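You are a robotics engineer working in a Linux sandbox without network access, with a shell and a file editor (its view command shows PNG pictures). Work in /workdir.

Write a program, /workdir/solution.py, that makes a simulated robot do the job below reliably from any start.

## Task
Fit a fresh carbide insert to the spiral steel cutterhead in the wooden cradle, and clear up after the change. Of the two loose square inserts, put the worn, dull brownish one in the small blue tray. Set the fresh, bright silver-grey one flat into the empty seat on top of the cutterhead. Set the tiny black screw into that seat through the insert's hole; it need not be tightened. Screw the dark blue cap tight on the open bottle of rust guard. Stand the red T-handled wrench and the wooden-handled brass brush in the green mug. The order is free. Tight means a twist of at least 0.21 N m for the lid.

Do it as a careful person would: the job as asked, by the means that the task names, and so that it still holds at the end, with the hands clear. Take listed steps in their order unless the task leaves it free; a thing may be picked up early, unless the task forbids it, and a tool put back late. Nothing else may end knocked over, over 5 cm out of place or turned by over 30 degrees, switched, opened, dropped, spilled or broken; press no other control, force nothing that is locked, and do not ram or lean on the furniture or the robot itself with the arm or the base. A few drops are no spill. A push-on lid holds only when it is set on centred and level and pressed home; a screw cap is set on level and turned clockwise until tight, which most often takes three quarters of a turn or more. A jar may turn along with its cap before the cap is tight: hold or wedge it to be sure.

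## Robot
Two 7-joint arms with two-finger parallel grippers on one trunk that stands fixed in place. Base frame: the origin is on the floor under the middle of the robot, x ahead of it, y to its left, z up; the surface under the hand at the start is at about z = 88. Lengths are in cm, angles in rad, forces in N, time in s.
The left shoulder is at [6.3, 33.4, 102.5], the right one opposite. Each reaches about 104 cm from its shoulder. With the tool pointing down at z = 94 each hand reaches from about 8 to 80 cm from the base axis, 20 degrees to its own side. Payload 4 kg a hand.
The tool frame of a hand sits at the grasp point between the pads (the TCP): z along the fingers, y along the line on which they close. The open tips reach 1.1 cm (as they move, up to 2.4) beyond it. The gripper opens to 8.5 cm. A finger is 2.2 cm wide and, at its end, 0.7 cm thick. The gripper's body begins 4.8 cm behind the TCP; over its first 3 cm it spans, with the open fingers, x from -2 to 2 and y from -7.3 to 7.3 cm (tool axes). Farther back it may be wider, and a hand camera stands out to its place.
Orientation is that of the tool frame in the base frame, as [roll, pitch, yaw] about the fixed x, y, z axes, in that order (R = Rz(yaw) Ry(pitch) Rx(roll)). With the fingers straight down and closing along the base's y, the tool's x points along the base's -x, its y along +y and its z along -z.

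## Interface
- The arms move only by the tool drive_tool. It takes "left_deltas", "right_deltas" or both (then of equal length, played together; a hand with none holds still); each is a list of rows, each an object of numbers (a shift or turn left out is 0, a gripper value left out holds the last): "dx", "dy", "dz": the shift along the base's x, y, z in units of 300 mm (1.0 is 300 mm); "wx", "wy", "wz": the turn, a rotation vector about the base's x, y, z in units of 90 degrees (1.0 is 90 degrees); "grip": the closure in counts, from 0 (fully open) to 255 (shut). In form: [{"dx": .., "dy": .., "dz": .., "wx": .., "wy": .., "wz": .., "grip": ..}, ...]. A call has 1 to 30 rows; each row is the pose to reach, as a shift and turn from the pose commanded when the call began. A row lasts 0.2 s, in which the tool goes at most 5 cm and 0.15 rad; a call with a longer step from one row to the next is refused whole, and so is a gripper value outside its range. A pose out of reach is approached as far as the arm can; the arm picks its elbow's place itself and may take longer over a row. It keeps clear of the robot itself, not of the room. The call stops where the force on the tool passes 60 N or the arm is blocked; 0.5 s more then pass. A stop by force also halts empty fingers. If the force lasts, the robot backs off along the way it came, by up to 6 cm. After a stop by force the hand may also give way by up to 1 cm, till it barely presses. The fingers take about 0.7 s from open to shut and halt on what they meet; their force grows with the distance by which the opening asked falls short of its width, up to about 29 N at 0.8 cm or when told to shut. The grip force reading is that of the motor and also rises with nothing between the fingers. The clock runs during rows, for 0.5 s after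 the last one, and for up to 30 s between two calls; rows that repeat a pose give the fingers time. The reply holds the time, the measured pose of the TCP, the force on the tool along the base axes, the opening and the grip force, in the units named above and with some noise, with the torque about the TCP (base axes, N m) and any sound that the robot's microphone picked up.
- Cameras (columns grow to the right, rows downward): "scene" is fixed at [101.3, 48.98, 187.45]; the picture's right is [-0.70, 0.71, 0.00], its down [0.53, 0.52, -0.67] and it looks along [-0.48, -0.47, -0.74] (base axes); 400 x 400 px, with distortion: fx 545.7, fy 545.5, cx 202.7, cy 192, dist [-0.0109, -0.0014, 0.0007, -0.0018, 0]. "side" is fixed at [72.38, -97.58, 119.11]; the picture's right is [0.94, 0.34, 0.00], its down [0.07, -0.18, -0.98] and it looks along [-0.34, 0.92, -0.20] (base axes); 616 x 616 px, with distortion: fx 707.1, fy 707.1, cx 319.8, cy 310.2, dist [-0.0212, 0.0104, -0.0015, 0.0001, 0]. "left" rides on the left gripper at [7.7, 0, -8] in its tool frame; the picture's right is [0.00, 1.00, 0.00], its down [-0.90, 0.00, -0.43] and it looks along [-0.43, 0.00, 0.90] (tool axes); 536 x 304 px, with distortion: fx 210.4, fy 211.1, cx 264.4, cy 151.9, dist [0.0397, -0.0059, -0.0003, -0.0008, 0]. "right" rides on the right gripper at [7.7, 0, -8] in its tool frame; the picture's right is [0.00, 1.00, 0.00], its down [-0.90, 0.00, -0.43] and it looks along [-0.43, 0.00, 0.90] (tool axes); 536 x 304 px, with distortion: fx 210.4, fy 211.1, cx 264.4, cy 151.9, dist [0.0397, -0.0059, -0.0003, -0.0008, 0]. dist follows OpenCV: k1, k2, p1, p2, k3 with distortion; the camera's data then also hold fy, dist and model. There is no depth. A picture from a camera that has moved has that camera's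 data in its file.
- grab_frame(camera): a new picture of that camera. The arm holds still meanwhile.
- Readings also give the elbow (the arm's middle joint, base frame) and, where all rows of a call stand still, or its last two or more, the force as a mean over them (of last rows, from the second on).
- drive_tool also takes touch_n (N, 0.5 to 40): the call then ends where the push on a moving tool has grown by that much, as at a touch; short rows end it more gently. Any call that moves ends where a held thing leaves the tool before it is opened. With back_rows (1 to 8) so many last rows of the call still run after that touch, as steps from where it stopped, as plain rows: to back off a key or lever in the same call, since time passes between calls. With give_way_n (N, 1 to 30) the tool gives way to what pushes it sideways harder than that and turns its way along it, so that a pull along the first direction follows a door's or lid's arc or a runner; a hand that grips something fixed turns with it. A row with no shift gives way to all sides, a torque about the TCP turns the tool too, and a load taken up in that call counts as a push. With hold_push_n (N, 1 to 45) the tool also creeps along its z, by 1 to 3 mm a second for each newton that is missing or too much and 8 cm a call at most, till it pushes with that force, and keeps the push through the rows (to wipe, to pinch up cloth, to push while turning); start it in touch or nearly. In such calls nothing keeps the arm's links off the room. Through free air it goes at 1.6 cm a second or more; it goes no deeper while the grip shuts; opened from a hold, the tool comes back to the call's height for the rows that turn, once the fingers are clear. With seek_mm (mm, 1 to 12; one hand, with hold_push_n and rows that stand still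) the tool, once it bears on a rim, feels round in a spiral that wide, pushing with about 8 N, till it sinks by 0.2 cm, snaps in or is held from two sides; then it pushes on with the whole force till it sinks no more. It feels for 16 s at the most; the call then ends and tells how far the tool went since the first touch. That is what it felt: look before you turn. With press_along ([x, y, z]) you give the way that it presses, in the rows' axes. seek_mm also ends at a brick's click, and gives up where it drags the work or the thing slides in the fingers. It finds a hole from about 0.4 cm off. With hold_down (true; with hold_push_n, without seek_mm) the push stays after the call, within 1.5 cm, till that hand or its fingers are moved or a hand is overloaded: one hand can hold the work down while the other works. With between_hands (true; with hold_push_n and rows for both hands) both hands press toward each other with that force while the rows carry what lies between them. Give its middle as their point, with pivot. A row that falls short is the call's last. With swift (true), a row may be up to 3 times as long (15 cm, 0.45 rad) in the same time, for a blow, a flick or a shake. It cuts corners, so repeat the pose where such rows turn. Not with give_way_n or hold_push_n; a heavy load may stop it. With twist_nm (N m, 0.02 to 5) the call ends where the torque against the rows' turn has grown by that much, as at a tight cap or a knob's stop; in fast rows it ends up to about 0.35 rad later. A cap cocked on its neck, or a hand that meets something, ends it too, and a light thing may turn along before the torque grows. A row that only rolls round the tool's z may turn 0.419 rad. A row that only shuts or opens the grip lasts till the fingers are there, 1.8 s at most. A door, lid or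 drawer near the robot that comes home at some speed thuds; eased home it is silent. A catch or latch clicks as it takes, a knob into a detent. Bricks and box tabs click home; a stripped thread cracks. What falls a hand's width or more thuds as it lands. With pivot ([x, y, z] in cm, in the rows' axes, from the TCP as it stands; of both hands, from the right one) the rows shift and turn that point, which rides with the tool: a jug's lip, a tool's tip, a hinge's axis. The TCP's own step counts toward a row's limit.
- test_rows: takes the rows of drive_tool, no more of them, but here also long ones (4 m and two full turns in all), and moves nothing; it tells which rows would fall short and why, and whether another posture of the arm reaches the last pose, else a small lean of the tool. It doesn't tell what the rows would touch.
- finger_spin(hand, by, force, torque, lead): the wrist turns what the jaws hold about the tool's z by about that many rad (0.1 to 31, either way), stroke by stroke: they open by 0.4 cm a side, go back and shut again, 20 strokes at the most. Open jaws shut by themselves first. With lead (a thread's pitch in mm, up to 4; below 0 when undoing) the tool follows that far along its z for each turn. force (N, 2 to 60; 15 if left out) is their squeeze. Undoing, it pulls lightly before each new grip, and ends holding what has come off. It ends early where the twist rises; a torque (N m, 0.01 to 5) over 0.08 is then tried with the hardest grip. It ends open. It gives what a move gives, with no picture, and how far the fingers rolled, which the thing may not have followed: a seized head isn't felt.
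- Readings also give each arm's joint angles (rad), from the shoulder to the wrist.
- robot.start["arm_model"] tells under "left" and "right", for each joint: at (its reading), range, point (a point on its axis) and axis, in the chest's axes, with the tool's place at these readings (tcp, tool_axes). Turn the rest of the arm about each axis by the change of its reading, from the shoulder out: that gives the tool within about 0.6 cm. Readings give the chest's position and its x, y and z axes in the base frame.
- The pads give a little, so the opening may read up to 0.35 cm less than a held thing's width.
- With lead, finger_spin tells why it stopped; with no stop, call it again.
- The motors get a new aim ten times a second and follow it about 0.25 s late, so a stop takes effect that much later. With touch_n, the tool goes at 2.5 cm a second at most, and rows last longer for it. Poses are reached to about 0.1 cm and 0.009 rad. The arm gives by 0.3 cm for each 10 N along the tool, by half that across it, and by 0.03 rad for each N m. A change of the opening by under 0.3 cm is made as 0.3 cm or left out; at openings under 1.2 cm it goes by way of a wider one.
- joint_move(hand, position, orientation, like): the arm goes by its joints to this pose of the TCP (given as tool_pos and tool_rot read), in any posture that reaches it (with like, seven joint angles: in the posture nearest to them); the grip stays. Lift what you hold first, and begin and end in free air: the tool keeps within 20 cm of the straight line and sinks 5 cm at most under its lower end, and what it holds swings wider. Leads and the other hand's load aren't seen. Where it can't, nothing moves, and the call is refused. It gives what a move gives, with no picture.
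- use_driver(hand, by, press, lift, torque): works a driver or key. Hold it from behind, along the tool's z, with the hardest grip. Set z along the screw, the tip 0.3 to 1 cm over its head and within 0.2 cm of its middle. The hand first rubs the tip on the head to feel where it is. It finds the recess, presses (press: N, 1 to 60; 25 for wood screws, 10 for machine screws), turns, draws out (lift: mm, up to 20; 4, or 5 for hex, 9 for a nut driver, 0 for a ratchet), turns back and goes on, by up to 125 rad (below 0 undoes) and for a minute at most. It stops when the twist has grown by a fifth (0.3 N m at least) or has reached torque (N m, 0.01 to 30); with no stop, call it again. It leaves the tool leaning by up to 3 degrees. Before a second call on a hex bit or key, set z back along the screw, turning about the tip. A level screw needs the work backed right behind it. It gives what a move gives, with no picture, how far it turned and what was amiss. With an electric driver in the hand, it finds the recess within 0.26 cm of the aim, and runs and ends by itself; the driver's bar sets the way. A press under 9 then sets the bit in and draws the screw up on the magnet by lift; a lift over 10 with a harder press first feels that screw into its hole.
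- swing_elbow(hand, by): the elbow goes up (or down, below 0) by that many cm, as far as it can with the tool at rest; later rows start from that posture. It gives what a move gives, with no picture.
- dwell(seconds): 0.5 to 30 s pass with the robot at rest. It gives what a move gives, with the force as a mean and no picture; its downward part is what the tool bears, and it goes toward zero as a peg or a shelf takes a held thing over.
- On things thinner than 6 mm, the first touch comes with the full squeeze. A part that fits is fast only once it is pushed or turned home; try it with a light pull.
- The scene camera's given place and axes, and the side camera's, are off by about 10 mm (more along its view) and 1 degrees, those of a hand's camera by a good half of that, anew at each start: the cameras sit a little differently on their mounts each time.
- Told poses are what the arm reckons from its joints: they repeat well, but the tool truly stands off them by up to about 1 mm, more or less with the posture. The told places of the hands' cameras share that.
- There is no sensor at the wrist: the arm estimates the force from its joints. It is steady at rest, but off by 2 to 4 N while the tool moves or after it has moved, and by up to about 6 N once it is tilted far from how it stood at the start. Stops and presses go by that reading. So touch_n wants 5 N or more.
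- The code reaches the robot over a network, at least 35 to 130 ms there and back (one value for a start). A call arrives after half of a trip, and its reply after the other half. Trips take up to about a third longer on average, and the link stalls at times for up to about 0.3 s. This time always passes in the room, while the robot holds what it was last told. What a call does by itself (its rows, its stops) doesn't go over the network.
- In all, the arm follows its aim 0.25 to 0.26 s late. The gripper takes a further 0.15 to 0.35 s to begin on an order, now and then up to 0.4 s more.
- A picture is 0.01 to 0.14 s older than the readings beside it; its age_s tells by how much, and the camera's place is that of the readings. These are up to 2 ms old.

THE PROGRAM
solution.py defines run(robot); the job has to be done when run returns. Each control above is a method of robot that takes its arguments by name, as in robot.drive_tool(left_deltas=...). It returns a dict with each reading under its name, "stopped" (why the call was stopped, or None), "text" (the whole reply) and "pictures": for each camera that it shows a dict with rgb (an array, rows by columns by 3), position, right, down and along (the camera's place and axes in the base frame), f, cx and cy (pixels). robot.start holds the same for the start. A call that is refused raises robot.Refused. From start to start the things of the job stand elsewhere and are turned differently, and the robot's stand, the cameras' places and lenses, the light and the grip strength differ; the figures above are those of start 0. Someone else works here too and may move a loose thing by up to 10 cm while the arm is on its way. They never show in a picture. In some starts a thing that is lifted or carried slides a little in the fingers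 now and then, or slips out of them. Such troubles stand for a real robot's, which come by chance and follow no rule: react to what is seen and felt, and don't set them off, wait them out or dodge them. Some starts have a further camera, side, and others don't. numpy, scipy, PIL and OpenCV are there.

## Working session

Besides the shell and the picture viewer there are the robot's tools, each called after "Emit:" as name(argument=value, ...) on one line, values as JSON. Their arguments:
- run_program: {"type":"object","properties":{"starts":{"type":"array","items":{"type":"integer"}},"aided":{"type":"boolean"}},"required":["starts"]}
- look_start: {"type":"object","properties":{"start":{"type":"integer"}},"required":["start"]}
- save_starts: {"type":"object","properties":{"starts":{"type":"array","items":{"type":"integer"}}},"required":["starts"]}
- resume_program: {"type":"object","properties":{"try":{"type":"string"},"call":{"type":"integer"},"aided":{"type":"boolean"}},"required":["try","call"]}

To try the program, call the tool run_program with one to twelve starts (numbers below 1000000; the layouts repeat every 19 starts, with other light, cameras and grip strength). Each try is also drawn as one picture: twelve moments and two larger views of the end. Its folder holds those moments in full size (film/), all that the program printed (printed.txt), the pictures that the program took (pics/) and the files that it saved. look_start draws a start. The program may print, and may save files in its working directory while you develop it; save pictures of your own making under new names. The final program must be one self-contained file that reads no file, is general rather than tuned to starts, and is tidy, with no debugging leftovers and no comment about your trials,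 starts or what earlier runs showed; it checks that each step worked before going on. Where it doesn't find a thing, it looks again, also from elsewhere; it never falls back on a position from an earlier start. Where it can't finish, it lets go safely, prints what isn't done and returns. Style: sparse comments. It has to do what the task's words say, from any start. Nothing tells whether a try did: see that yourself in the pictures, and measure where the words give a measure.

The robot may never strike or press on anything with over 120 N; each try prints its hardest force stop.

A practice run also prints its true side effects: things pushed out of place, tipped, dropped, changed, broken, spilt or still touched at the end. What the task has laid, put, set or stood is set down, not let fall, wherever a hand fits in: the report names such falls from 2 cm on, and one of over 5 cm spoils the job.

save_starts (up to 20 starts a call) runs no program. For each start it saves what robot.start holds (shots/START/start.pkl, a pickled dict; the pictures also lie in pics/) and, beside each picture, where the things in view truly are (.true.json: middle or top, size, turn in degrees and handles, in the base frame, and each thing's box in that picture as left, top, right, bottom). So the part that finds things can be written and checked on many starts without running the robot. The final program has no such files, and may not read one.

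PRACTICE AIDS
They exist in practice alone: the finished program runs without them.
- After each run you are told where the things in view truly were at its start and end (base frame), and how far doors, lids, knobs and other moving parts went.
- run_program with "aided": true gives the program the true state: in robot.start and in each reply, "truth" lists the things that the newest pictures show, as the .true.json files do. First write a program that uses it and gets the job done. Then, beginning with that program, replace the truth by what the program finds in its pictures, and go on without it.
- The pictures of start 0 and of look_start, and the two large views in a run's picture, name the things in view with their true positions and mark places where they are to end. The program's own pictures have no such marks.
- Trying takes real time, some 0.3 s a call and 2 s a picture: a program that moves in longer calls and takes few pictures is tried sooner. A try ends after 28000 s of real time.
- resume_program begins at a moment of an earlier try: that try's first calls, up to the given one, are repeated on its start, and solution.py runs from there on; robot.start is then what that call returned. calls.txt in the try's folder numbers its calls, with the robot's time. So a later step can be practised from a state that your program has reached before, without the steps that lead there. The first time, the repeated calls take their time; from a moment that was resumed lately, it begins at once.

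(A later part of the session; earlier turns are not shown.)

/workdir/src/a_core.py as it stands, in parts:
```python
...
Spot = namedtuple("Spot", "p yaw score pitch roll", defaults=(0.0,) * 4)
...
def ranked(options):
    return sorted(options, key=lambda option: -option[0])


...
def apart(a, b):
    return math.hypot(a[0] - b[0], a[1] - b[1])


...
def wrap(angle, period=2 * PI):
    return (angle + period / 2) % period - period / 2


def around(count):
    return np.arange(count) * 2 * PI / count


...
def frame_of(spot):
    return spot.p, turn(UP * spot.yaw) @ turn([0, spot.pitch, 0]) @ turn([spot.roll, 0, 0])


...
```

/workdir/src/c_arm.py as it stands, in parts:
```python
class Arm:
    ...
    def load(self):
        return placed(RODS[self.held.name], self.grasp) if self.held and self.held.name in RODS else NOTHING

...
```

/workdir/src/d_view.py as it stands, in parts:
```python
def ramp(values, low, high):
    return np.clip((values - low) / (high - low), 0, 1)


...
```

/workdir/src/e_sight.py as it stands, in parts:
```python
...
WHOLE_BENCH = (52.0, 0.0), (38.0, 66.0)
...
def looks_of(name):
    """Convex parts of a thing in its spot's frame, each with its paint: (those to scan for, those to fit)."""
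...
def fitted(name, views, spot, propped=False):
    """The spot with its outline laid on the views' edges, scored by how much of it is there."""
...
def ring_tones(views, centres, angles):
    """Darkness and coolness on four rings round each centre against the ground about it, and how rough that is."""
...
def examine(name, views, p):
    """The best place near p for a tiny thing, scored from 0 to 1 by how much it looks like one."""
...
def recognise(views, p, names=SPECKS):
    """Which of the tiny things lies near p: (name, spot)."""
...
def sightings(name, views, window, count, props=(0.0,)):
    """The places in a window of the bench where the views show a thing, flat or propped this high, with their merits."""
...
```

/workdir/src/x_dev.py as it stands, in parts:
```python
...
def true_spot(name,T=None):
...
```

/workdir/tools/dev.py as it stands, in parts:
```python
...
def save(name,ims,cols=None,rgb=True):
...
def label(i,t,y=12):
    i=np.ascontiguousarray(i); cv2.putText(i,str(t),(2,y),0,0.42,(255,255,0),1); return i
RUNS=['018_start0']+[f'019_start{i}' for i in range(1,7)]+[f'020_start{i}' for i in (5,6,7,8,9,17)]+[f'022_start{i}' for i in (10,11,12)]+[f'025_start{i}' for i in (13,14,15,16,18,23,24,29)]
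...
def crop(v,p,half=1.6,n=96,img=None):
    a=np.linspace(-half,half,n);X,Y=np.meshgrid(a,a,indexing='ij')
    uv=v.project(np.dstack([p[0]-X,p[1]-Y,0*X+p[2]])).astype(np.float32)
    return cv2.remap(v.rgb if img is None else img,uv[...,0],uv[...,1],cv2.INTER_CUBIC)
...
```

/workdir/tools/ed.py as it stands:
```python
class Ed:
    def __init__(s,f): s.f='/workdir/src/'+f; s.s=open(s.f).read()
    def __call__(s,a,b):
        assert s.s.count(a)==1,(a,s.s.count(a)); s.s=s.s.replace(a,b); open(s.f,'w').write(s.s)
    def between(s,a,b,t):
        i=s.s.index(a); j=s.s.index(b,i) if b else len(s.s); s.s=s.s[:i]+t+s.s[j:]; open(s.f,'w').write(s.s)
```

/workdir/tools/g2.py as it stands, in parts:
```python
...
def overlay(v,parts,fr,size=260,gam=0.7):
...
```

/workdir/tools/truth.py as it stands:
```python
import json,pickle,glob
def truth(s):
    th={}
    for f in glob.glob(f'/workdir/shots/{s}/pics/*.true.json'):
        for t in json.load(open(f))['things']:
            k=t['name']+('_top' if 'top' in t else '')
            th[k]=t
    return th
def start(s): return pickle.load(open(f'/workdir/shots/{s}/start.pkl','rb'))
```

```bash
cd /workdir/tools; cat sim.py | head -40; cat > t8.py <<'E'
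from g2 import *
ims=[]
for r,I in (('030_start20',(19,20,24,27,30,31)),('030_start26',(19,))):
    V,T=load(r)
    for i in I:
        v=V[i]; s=Spot(*v.spots['worn']); e=examine('worn',[v],s.p); f=fitted('worn',[v],s)
        print(r,i,round(e.score,2),round(f.score,2),np.round(f.p-s.p,2),round(fitted('worn',[v],s._replace(p=s.p+[3,0,0])).score,2))
        ims.append(label(crop(v,s.p,2.5,220),i))
V,T=load('030_start24')
for i in (41,46,50):
    v=V[i]; s=Spot(*v.spots['wrench']); f=fitted('wrench',[v],s); print(i,v.tag,f.score,f.p-s.p,np.degrees(f.yaw-s.yaw))
    ims.append(label(overlay(v,looks_of('wrench')[1],frame_of(s),330),i)); ims.append(label(overlay(v,looks_of('wrench')[1],frame_of(f),330),i))
save('a',ims,5)
E
python3 t8.py
```

```text
# kinematic stand-in for the robot: tests planning only
from dev import *
import truth as TR
os.chdir('/tmp')
for f in ('x_dev','y_truth'): exec(compile(open(f'/workdir/src/{f}.py').read(),f,'exec'))
SIZE=dict(worn=1.48,fresh=1.48,screw=.93,cap=2.93,wrench=.53,brush=1.2)
class Sim:
    class Refused(Exception): pass
    def __init__(s,start):
        s.start=start; s.st=dict(start); s.ch={k:Chain(start,k) for k in ('left','right')}; s.t=0; s.bad=[]
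    def rep(s,stopped=None,text=''):
        s.st['time_s']=round(s.t,1); return dict(s.st,stopped=stopped,text=text)
    def put(s,k,pose,q):
        s.st[k+'_tool_pos']=pose[0].tolist(); s.st[k+'_tool_rot']=Rotation.from_matrix(pose[1]).as_euler('xyz').tolist(); s.st[k+'_joint angles']=q.tolist(); s.st[k+'_elbow']=s.ch[k].forward(q)[2][3].tolist()
    def drive_tool(s,**a):
        k='left' if 'left_deltas' in a else 'right'; rows=a[k+'_deltas']
        p0,R0=np.array(s.st[k+'_tool_pos']),Rotation.from_euler('xyz',s.st[k+'_tool_rot']).as_matrix(); q=np.array(s.st[k+'_joint angles']); last=(p0,R0)
        s.t+=0.6+0.2*len(rows)
        for r in rows:
            pose=p0+30*np.array([r['dx'],r['dy'],r['dz']]),turn(np.array([r['wx'],r['wy'],r['wz']])*PI/2)@R0
            if norm(pose[0]-last[0])>5 or norm(turn_vector(pose[1]@last[1].T))>0.15: raise s.Refused('step')
            q2,least,_=s.ch[k].follow(q,[pose])
            if least<0 and q2[3]>0.2 or least<-0.14: s.bad.append('reach'); return s.rep(None,'out of reach')
            q=q2; last=pose; s.put(k,pose,q)
        if 'grip' in rows[-1]:
            w=WIDE*(1-rows[-1]['grip']/255); s.st[k+'_opening']=w if w>0.1 else s.size; s.st[k+'_finger_force']=5
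        return s.rep()
    def joint_move(s,hand,position,like,orientation):
        s.t+=4; s.put(hand,(np.array(position),Rotation.from_euler('xyz',orientation).as_matrix()),np.array(like)); return s.rep()
    def finger_spin(s,**a): s.t+=20; return s.rep(None,'fingers rolled: 5\nstopped: the twist at the wrist rose')
def simulate(seed,layout,move=0.0):
    rng=np.random.default_rng(seed)
    r=Sim(TR.start(layout)); DEV['truth']=TR.truth(layout); j=Job(r); j.digest(None)
    world=dict(j.spots); clutter=j.shapes['clutter']
    for n in ('worn','fresh','screw','cap','tray','mug','bottle','wrench','brush'):
        if rng.random()<move:
            for _ in range(50):
                sp=world[n]._replace(p=world[n].p+heading(rng.uniform(0,7))*rng.uniform(4,10))
                b=placed(rod_balls(n,sp),rod_frame(sp)) if n in RODS else np.array([[*sp.p[:2],88.5,dict(tray=5.2,mug=6,bottle=3,cap=1.5).get(n,1)]])
                if (j.distance(b[:,:3],(n,))-b[:,3]).min()>1.5 and sp.p[0]>world['seat'].p[0]-27: world[n]=j.note(n,sp); break
030_start20 19 0.82 1.0 [-0.08  0.02  0.  ] 0.0
030_start20 20 0.54 0.93 [0.04 0.04 0.  ] 0.0
030_start20 24 0.2 1.0 [ 0.06 -0.01  0.  ] 0.0
030_start20 27 0.4 1.0 [ 0.01 -0.    0.  ] 0.0
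030_start20 30 0.41 1.0 [ 0.03 -0.03  0.  ] 0.0
030_start20 31 0.57 0.98 [0.01 0.   0.  ] 0.0
030_start26 19 0.35 1.0 [-0.08 -0.11  0.  ] 0.0
41 sight wrench 0.5794392523364486 [-0.118  0.1    0.   ] -0.5714520481513141
46 sight wrench 0.596244131455399 [-0.127  0.071  0.   ] -0.573399819621303
50 sight wrench 0.7010309278350515 [-0.043 -0.077  0.   ] -0.28072327101345296
```

View /workdir/view/a.png

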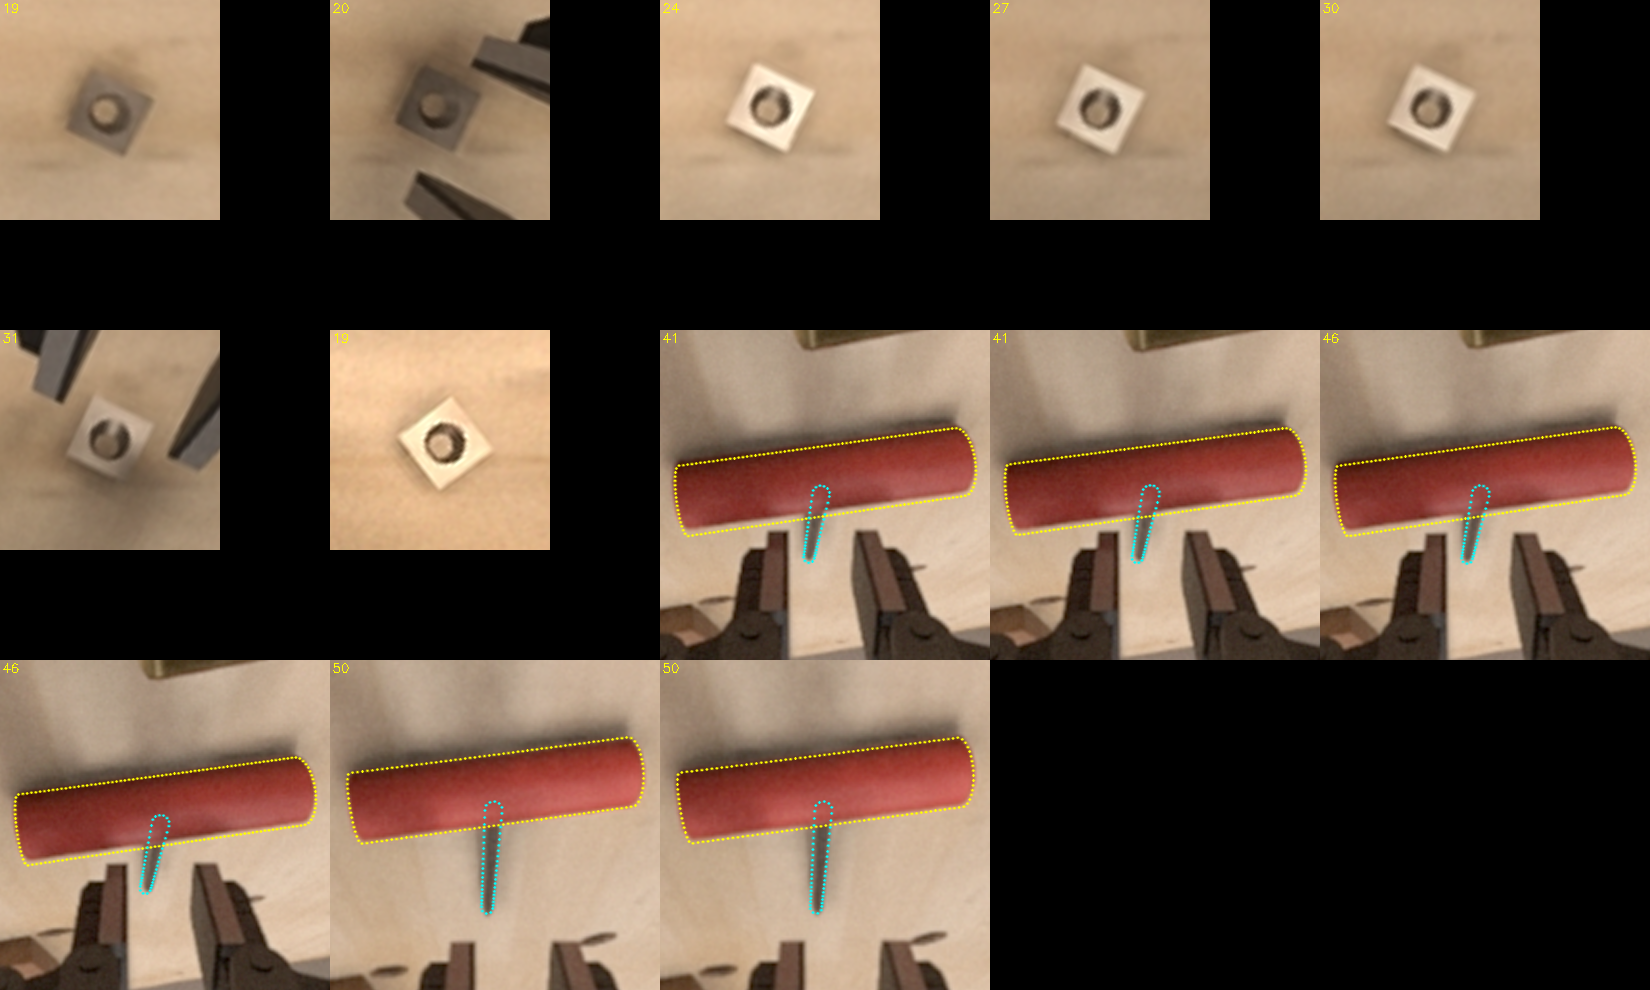

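```bash
cd /workdir/tools; cat > e5.py <<'E'
from ed import Ed
R=Ed('d_view.py')
R('"red": ramp(green, -0.12, -0.4) * ramp(warm, 0.2, 0.6),','"red": ramp(green, -0.1, -0.35) * ramp(warm, -0.15, 0.1),')
E
python3 e5.py; cat > t12.py <<'E'
from dev import *
NEW=[os.path.basename(d) for d in sorted(glob.glob('/workdir/runs/02[679]_*')+glob.glob('/workdir/runs/030_*'))]
def cool(views,p):
    tones,rough=ring_tones(views,p[None],around(24)); return tones.mean(2)[0,2,1]
if sys.argv[1]=='0':
    C=[]
    for r in RUNS+NEW:
        V,T=(load if r in NEW else loadc)(r); S=V[:12]; row=[]
        for n in ('worn','fresh'):
            t=true_spot(n,V[11].truth); p=fitted(n,S,t).p
            k,s=recognise(S,p); row+=[cool(S,p),s.score if k==n else -s.score]
        C.append(row)
    C=np.array(C); np.set_printoptions(precision=2); print('cool worn',np.sort(C[:,0])[-6:],'fresh',np.sort(C[:,2])[:6],'diff',np.sort(C[:,2]-C[:,0])[:4]); print('merit',np.sort(C[:,1])[:6],np.sort(C[:,3])[:6])
else:
    A=[];B=[]
    for r in NEW:
        V,T=load(r)
        t=true_spot('wrench',V[11].truth); out=ranked(sightings('wrench',V[:12],WHOLE_BENCH,8)); B.append((out[0][1].score,apart(out[0][1].p,t.p),([m for m,s in out if apart(s.p,t.p)>2] or [0])[0]/out[0][0]))
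        for v in V:
            if v.tag=='sight wrench' and v.truth['star wrench']['tilt']<3:
                t=true_spot('wrench',v.truth)
                if apart(t.p,v.spots['wrench'][0])>1: continue
                f=fitted('wrench',[v],Spot(*v.spots['wrench'][:3])); A.append((f.score,apart(f.p,t.p),abs(np.degrees(wrap(f.yaw-t.yaw)))))
    A=np.array(A); print(len(A),'share',np.sort(A[:,0])[:6],'err',np.sort(A[:,1])[-4:],'yaw',np.sort(A[:,2])[-4:]); B=np.array(B); print(B.min(0),B.max(0))
E
(python3 t12.py 0 > o1.txt & python3 t12.py 1 > o2.txt; wait); cat o1.txt o2.txt
```

```text
Traceback (most recent call last):
  File "/workdir/tools/t12.py", line 18, in <module>
    t=true_spot('wrench',V[11].truth); out=ranked(sightings('wrench',V[:12],WHOLE_BENCH,8)); B.append((out[0][1].score,apart(out[0][1].p,t.p),([m for m,s in out if apart(s.p,t.p)>2] or [0])[0]/out[0][0]))
                                                  ~~~~~~~~~^^^^^^^^^^^^^^^^^^^^^^^^^^^^^^^
  File "/workdir/src/e_sight.py", line 173, in sightings
    for guess in scan(views, parts, BENCH + high + prop, period, window, count):
                 ~~~~^^^^^^^^^^^^^^^^^^^^^^^^^^^^^^^^^^^^^^^^^^^^^^^^^^^^^^^^^^
  File "/workdir/src/e_sight.py", line 79, in scan
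    total, seen = overhead(views, paint, grid + UP * (top + (min(low + 1.5, (low + high) / 2))))
                  ~~~~~~~~^^^^^^^^^^^^^^^^^^^^^^^^^^^^^^^^^^^^^^^^^^^^^^^^^^^^^^^^^^^^^^^^^^^^^^
  File "/workdir/src/e_sight.py", line 59, in overhead
    total, count = total + seen * sample(view.paints[paint], pixels), count + seen
                                         ^^^^^^^^^^^
  File "/workdir/src/d_view.py", line 70, in paints
    light, warm, green = (self.shades() - self.wood).transpose(2, 0, 1)
                          ~~~~~~~~~~~~~~^~~~~~~~~~~
TypeError: unsupported operand type(s) for -: 'float' and 'NoneType'
Traceback (most recent call last):
  File "/workdir/tools/t12.py", line 10, in <module>
    t=true_spot(n,V[11].truth); p=fitted(n,S,t).p
                                  ~~~~~~^^^^^^^
  File "/workdir/src/e_sight.py", line 99, in fitted
    (p, R), share = snap(views, lying(looks_of(name)[1], spot), (spot.p, turn(UP * spot.yaw)), slack, reaches)
                    ~~~~^^^^^^^^^^^^^^^^^^^^^^^^^^^^^^^^^^^^^^^^^^^^^^^^^^^^^^^^^^^^^^^^^^^^^^^^^^^^^^^^^^^^^^
  File "/workdir/src/d_view.py", line 161, in snap
    found.append(np.c_[(*rates, *view.edges(paint, pixels, normals, reach))])
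                                 ~~~~~~~~~~^^^^^^^^^^^^^^^^^^^^^^^^^^^^^^^
  File "/workdir/src/d_view.py", line 136, in edges
    fall = -8 * gaussian_filter1d(sample(self.paints[paint], across), 2.5, axis=1, order=1)
                                         ^^^^^^^^^^^
  File "/workdir/src/d_view.py", line 70, in paints
    light, warm, green = (self.shades() - self.wood).transpose(2, 0, 1)
                          ~~~~~~~~~~~~~~^~~~~~~~~~~
TypeError: unsupported operand type(s) for -: 'float' and 'NoneType'
```

```bash
cd /workdir && ls && wc -l src/*.py && ls runs | tail -20 && cat tools/t12.py && cat tools/dev.py
```

```text
__pycache__
old
pics
runs
shots
solution.py
src
src_v1
src_v2
start0
tab.txt
tools
view
  209 src/a_core.py
  100 src/b_room.py
  244 src/c_arm.py
  184 src/d_view.py
  226 src/e_sight.py
  167 src/f_cell.py
  442 src/g_job.py
  150 src/x_dev.py
   73 src/y_truth.py
   36 src/z_exp.py
 1831 total
025_start23
025_start24
025_start29
026_start0
027_start1
027_start2
027_start3
027_start4
027_start5
027_start6
028_start5
029_start1
029_start4
029_start7
030_start20
030_start23
030_start24
030_start26
030_start27
030_start28
from dev import *
NEW=[os.path.basename(d) for d in sorted(glob.glob('/workdir/runs/02[679]_*')+glob.glob('/workdir/runs/030_*'))]
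def cool(views,p):
    tones,rough=ring_tones(views,p[None],around(24)); return tones.mean(2)[0,2,1]
if sys.argv[1]=='0':
    C=[]
    for r in RUNS+NEW:
        V,T=(load if r in NEW else loadc)(r); S=V[:12]; row=[]
        for n in ('worn','fresh'):
            t=true_spot(n,V[11].truth); p=fitted(n,S,t).p
            k,s=recognise(S,p); row+=[cool(S,p),s.score if k==n else -s.score]
        C.append(row)
    C=np.array(C); np.set_printoptions(precision=2); print('cool worn',np.sort(C[:,0])[-6:],'fresh',np.sort(C[:,2])[:6],'diff',np.sort(C[:,2]-C[:,0])[:4]); print('merit',np.sort(C[:,1])[:6],np.sort(C[:,3])[:6])
else:
    A=[];B=[]
    for r in NEW:
        V,T=load(r)
        t=true_spot('wrench',V[11].truth); out=ranked(sightings('wrench',V[:12],WHOLE_BENCH,8)); B.append((out[0][1].score,apart(out[0][1].p,t.p),([m for m,s in out if apart(s.p,t.p)>2] or [0])[0]/out[0][0]))
        for v in V:
            if v.tag=='sight wrench' and v.truth['star wrench']['tilt']<3:
                t=true_spot('wrench',v.truth)
                if apart(t.p,v.spots['wrench'][0])>1: continue
                f=fitted('wrench',[v],Spot(*v.spots['wrench'][:3])); A.append((f.score,apart(f.p,t.p),abs(np.degrees(wrap(f.yaw-t.yaw)))))
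    A=np.array(A); print(len(A),'share',np.sort(A[:,0])[:6],'err',np.sort(A[:,1])[-4:],'yaw',np.sort(A[:,2])[-4:]); B=np.array(B); print(B.min(0),B.max(0))
import sys,pickle,glob,os,time
import numpy as np,cv2
np.set_printoptions(precision=3,suppress=True,linewidth=220)
for f in sorted(glob.glob('/workdir/src/[a-w]_*.py')):
    exec(compile(open(f).read(),f,'exec'))
def mkview(d):
    v=View.__new__(View); v.__dict__.update(d)
    if isinstance(v.rgb,bytes): v.rgb=cv2.imdecode(np.frombuffer(v.rgb,np.uint8),1)
    return v
def load(run):
    out,truth=pickle.load(open(f'/workdir/runs/{run}/views.pkl','rb'))
    V=[mkview(d) for d in out]
    for v in V:
        if getattr(v,'wood',0) is None:
            w=[u for u in V if u.side==v.side and u.wood is not None]
            if w: v.adopt(compose(invert(w[0].tool),(w[0].position,w[0].axes)),w[0].wood)
    return V,truth
def save(name,ims,cols=None,rgb=True):
    if not isinstance(ims,list): ims=[ims]
    ims=[np.dstack([i]*3) if i.ndim==2 else i for i in ims]
    ims=[np.clip(i,0,255).astype(np.uint8) for i in ims]
    cols=cols or len(ims)
    H=max(i.shape[0] for i in ims);W=max(i.shape[1] for i in ims)
    ims=[cv2.copyMakeBorder(i,0,H-i.shape[0],0,W-i.shape[1],0) for i in ims]
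    while len(ims)%cols: ims.append(np.zeros_like(ims[0]))
    o=np.vstack([np.hstack(ims[i:i+cols]) for i in range(0,len(ims),cols)])
    cv2.imwrite(f'/workdir/view/{name}.png',o[:,:,::-1] if rgb else o)
def zoom(i,s): return cv2.resize(i,None,fx=s,fy=s,interpolation=cv2.INTER_CUBIC)
def label(i,t,y=12):
    i=np.ascontiguousarray(i); cv2.putText(i,str(t),(2,y),0,0.42,(255,255,0),1); return i
RUNS=['018_start0']+[f'019_start{i}' for i in range(1,7)]+[f'020_start{i}' for i in (5,6,7,8,9,17)]+[f'022_start{i}' for i in (10,11,12)]+[f'025_start{i}' for i in (13,14,15,16,18,23,24,29)]
from scipy.optimize import least_squares
TN={'worn':'worn carbide insert','fresh':'carbide insert','screw':'insert screw','tray':'insert tray','seat':'top insert seat_top','cap':'lid','bottle':'rust guard bottle','mug':'mug','wrench':'star wrench','brush':'brass brush'}
_src=open('/workdir/src/y_truth.py').read(); exec(_src[:_src.index('def digest')])
def wood_of(V):
    px=np.vstack([v.shades()[:190:3,150:390:3].reshape(-1,3) for v in V])
    return np.median(px[px[:,0]>np.median(px[:,0])-0.15],0)
def loadc(run):
    M=pickle.load(open('/workdir/tools/mounts.pkl','rb')); V,T=load(run)
    W={s:wood_of([v for v in V[:12] if v.side==s]) for s in ('left','right')}
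    last={}
    for v in V:
        v.adopt(M[run,v.side] if (run,v.side) in M else compose(invert(v.tool),(v.position,v.axes)),W[v.side])
        if not hasattr(v,'screens'): v.screens=hand_screens(v.opening,v.tool)
    return V,T
def crop(v,p,half=1.6,n=96,img=None):
    a=np.linspace(-half,half,n);X,Y=np.meshgrid(a,a,indexing='ij')
    uv=v.project(np.dstack([p[0]-X,p[1]-Y,0*X+p[2]])).astype(np.float32)
    return cv2.remap(v.rgb if img is None else img,uv[...,0],uv[...,1],cv2.INTER_CUBIC)
def inview(v,p,m=8):
    u=v.project(p); return m<u[0]<536-m and m<u[1]<304-m
```

```bash
cd /workdir && cat src/f_cell.py
```

```text
class Cell:
    """The robot and what it knows of the bench."""

    def __init__(self, robot):
        self.robot, self.state = robot, dict(robot.start)
        self.arms = right, left = Arm(self, "right"), Arm(self, "left")
        right.other, left.other = left, right
        self.spots, self.last, self.stood, self.surveys = {}, {}, {}, 0
        self.shapes = {"robot": [post(np.array([-6.0, 0, 0]), 4.0, 250),
                                 *(post(arm.chain.shoulder, 6.0, arm.chain.shoulder[2] + 5) for arm in self.arms)]}

    def call(self, name, **arguments):
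        try:
            reply = getattr(self.robot, name)(**arguments)
        except self.robot.Refused as refusal:
            raise Trouble(f"{name} was refused: {refusal}") from refusal
        if "time_s" in reply:
            self.state.update(reply)
        return reply

    def note(self, name, spot):
        self.spots[name], self.shapes[name] = spot, shapes_of(name, spot)
        return spot

    def lose(self, name, frame):
        """Forget a thing's place but for where to look for it first."""
        self.spots.pop(name, None)
        self.last[name] = moved(RODS[name][:, :3].mean(0), frame) if name in RODS else frame[0]

    def distance(self, points, skip=(), only=None):
        names = [name for name in self.shapes if name not in skip and (only is None or name in only)]
        return np.min([shape(points) for name in names for shape in self.shapes[name]], axis=0)

    def sweep_bench(self, arm, shift):
        views = []
        arm.other.park()
        for i, (x, y) in enumerate(((36, 48), (60, 38), (36, 26), (62, 16), (36, 4), (60, -4))):
            if i % 3 == 0:
                arm.grip(2.3 if i else WIDE)
            eye = np.array([x, y * arm.sign, BENCH + 33]) + shift
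            arm.go(arm.eye_pose(eye, attitude(-arm.sign * PI / 2, 0.44)))
            views.append(arm.look())
        if arm.wood is None:
            arm.calibrate(views)
        return views

    def survey(self, names):
        """Look over the whole bench, each time from other places."""
        shift = np.array([(0, 0, 0), (-10, 5, 0), (-5, -6, -2)][self.surveys % 3])
        self.surveys += 1
        views = [view for arm in self.arms[::-1] for view in self.sweep_bench(arm, shift)]
        for name in names:
            self.locate(name, views, WHOLE_BENCH, 12)
        if "clutter" not in self.shapes:
            loose = [body for name, spot in self.spots.items() if name != "seat"
                     for body in bodies_of(name, frame_of(spot))]
            self.shapes["clutter"] = [carve([view.without(loose) for view in views], self.shapes.get("seat", self.shapes["robot"]))]

    def locate(self, name, views, window, count, props=(0.0,)):
        """Note where the views show a thing in this window of the bench; None if they do not."""
        others = [other for other in self.spots if other != name]
        found = [(merit, spot) for merit, spot in sightings(name, views, window, count, props)
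                 if self.distance(spot.p - UP * 0.1, only=("robot", *others)) > 0]
        if not found:
            return None
        spot = best(found)[1]
        return self.note(name, spot._replace(yaw=handle_yaw(views, spot)) if name == "mug" else spot)

    def glance(self, arm):
        """A view with what the hands hold and what stands in the mug screened off."""
        held = [bodies_of(each.held.name, compose(each.pose, each.grasp), 0.1)
                for each in self.arms if each.held]
        return arm.look().without(sum(held + [bodies_of(name, frame, 0.4) for name, frame in self.stood.items()], []))

    def sight(self, name, arm):
        """See from where the arm stands whether a thing is still in its place or near it."""
        views, known = [self.glance(arm)], self.find(name)
        spot = recognise(views, known.p, [name])[1] if name in SPECKS else fitted(name, views, known)
        if spot.score > LEAST_SHARE[name] and apart(spot.p, known.p) < 1.2:
            return self.note(name, spot)
        spot = None if name in RODS else self.locate(name, views, (known.p[:2], (12, 12)), 4)
        if spot is None:
            self.lose(name, frame_of(known))
        return spot

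    def look_at(self, point, far, arm=None, unlike=(), axis=None):
        """Aim a camera at point from this far, unlike some views or as nearly along an axis as it can; returns its arm."""
        options = []
        for each in [arm] if arm else [each for each in self.arms if not each.held]:
            here = each.pose
            for yaw, lean in product(around(12), (0.15, 0.45, 0.8, 1.15)):
                R = attitude(yaw, lean)
                gaze = R @ each.mount[1] @ unit([0, -0.15, 1])
                pose = each.eye_pose(point - gaze * far, R)
                cost = norm(pose[0] - here[0]) / 150 + norm(turn_vector(R @ here[1].T)) / 12
                cost += 0.2 * abs(lean - 0.3) if axis is None else 0.7 - abs(gaze @ axis)
                cost += sum(max(0.0, 0.6 - norm(unit(point - view.position) - gaze)) for view in unlike)
                ease = each.ease([pose], each.opening, each.load, want=4.0, company=bool(each.other.held))
                options.append((min(ease, 1.0) - cost, each, pose))
        options = ranked(option for option in options if option[0] > -1.5)[:8]
        if not options:
            raise Trouble("no way to look there")
        arm = options[0][1]
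        arm.other.make_way()
        poses = [pose for _, each, pose in options if each is arm]
        arm.go(next((pose for pose in poses if arm.can_go(pose)), poses[0]))
        return arm

    def find(self, name):
        """Where a thing is; one that is lost is looked for round its last place, then all over the bench."""
        if name in self.last and name not in self.spots:
            views, place = [], at_height(self.last[name], BENCH + TOPS[name] / 2)
            half, props = (24, (0.0, 1.2, 3.0, 5.5)) if name in RODS else (16, (0.0,))
            for far in (30, 26, 34):
                views.append(self.glance(self.look_at(place, far + TOPS[name] / 2, unlike=views)))
                if len(views) > 1 + (name in RODS) and self.locate(name, views, (place[:2], (half, half)), 5, props):
                    break
        for _ in range(2):
            if name not in self.spots and not any(arm.held for arm in self.arms):
                self.survey([name])
        if name not in self.spots:
            raise Trouble(f"the {name} is nowhere to be seen")
        return self.spots[name]

    def measure_load(self, arm, views=()):
        """See where the held thing sits in the fingers; returns the share of its outline made out."""
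        name = arm.held.name
        slack, reaches = (((1.5, 0.1, 0.5, 0, 0.2, 0), (12, 8, 5, 3, 2)) if name in RODS else
                          ((0.3, 0.02, 0, 0, 0, 0), (5, 3, 2, 1.5)))
        frame, share = snap([arm.look(), *views], looks_of(name)[1], compose(arm.pose, arm.grasp), slack, reaches)
        if share > (0.5 if name in RODS else 0.7):
            arm.grasp = compose(invert(arm.pose), frame)
        return share

    def check_load(self, arm):
        """The loss of the held thing is trouble."""
        name = arm.held.name
        if not (arm.squeeze > 0.6 or self.measure_load(arm) > 0.8 if name in SPECKS else arm.opening > 0.25):
            self.lose(name, compose(arm.pose, arm.grasp))
            arm.held = None
            raise Trouble(f"the {name} slipped out")

    def confirm(self, name, arm, spot, within):
        """See that a thing rests where it was set."""
        view = arm.look()
        seen = fitted(name, [view], spot)
        if not (screw_seated(view, spot) if name == "screw" else seen.score > 0.45 and apart(seen.p, spot.p) < within):
            self.last[name] = spot.p
            raise Trouble(f"the {name} is not where it was set")

    def confirm_standing(self, name, arm):
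        """See from two sides that a tool stands in the mug, and note the room it takes."""
        mug = self.find("mug")
        views = [each.look() for each in self.arms]
        self.shapes[name] = [post(mug.p, 5.0, BENCH + (12.5 if name == "wrench" else 21))]
        for attempt in range(3):
            if attempt:
                views.append(self.look_at(mug.p, 30, unlike=views).look())
            frame, share = standing(name, views, mug)
            if share > 0.65:
                self.stood[name], self.shapes[name] = frame, [cloud(placed(RODS[name], frame))]
                return
        del self.shapes[name]
        self.last[name] = mug.p
        raise Trouble(f"the {name} does not stand in the mug")
```

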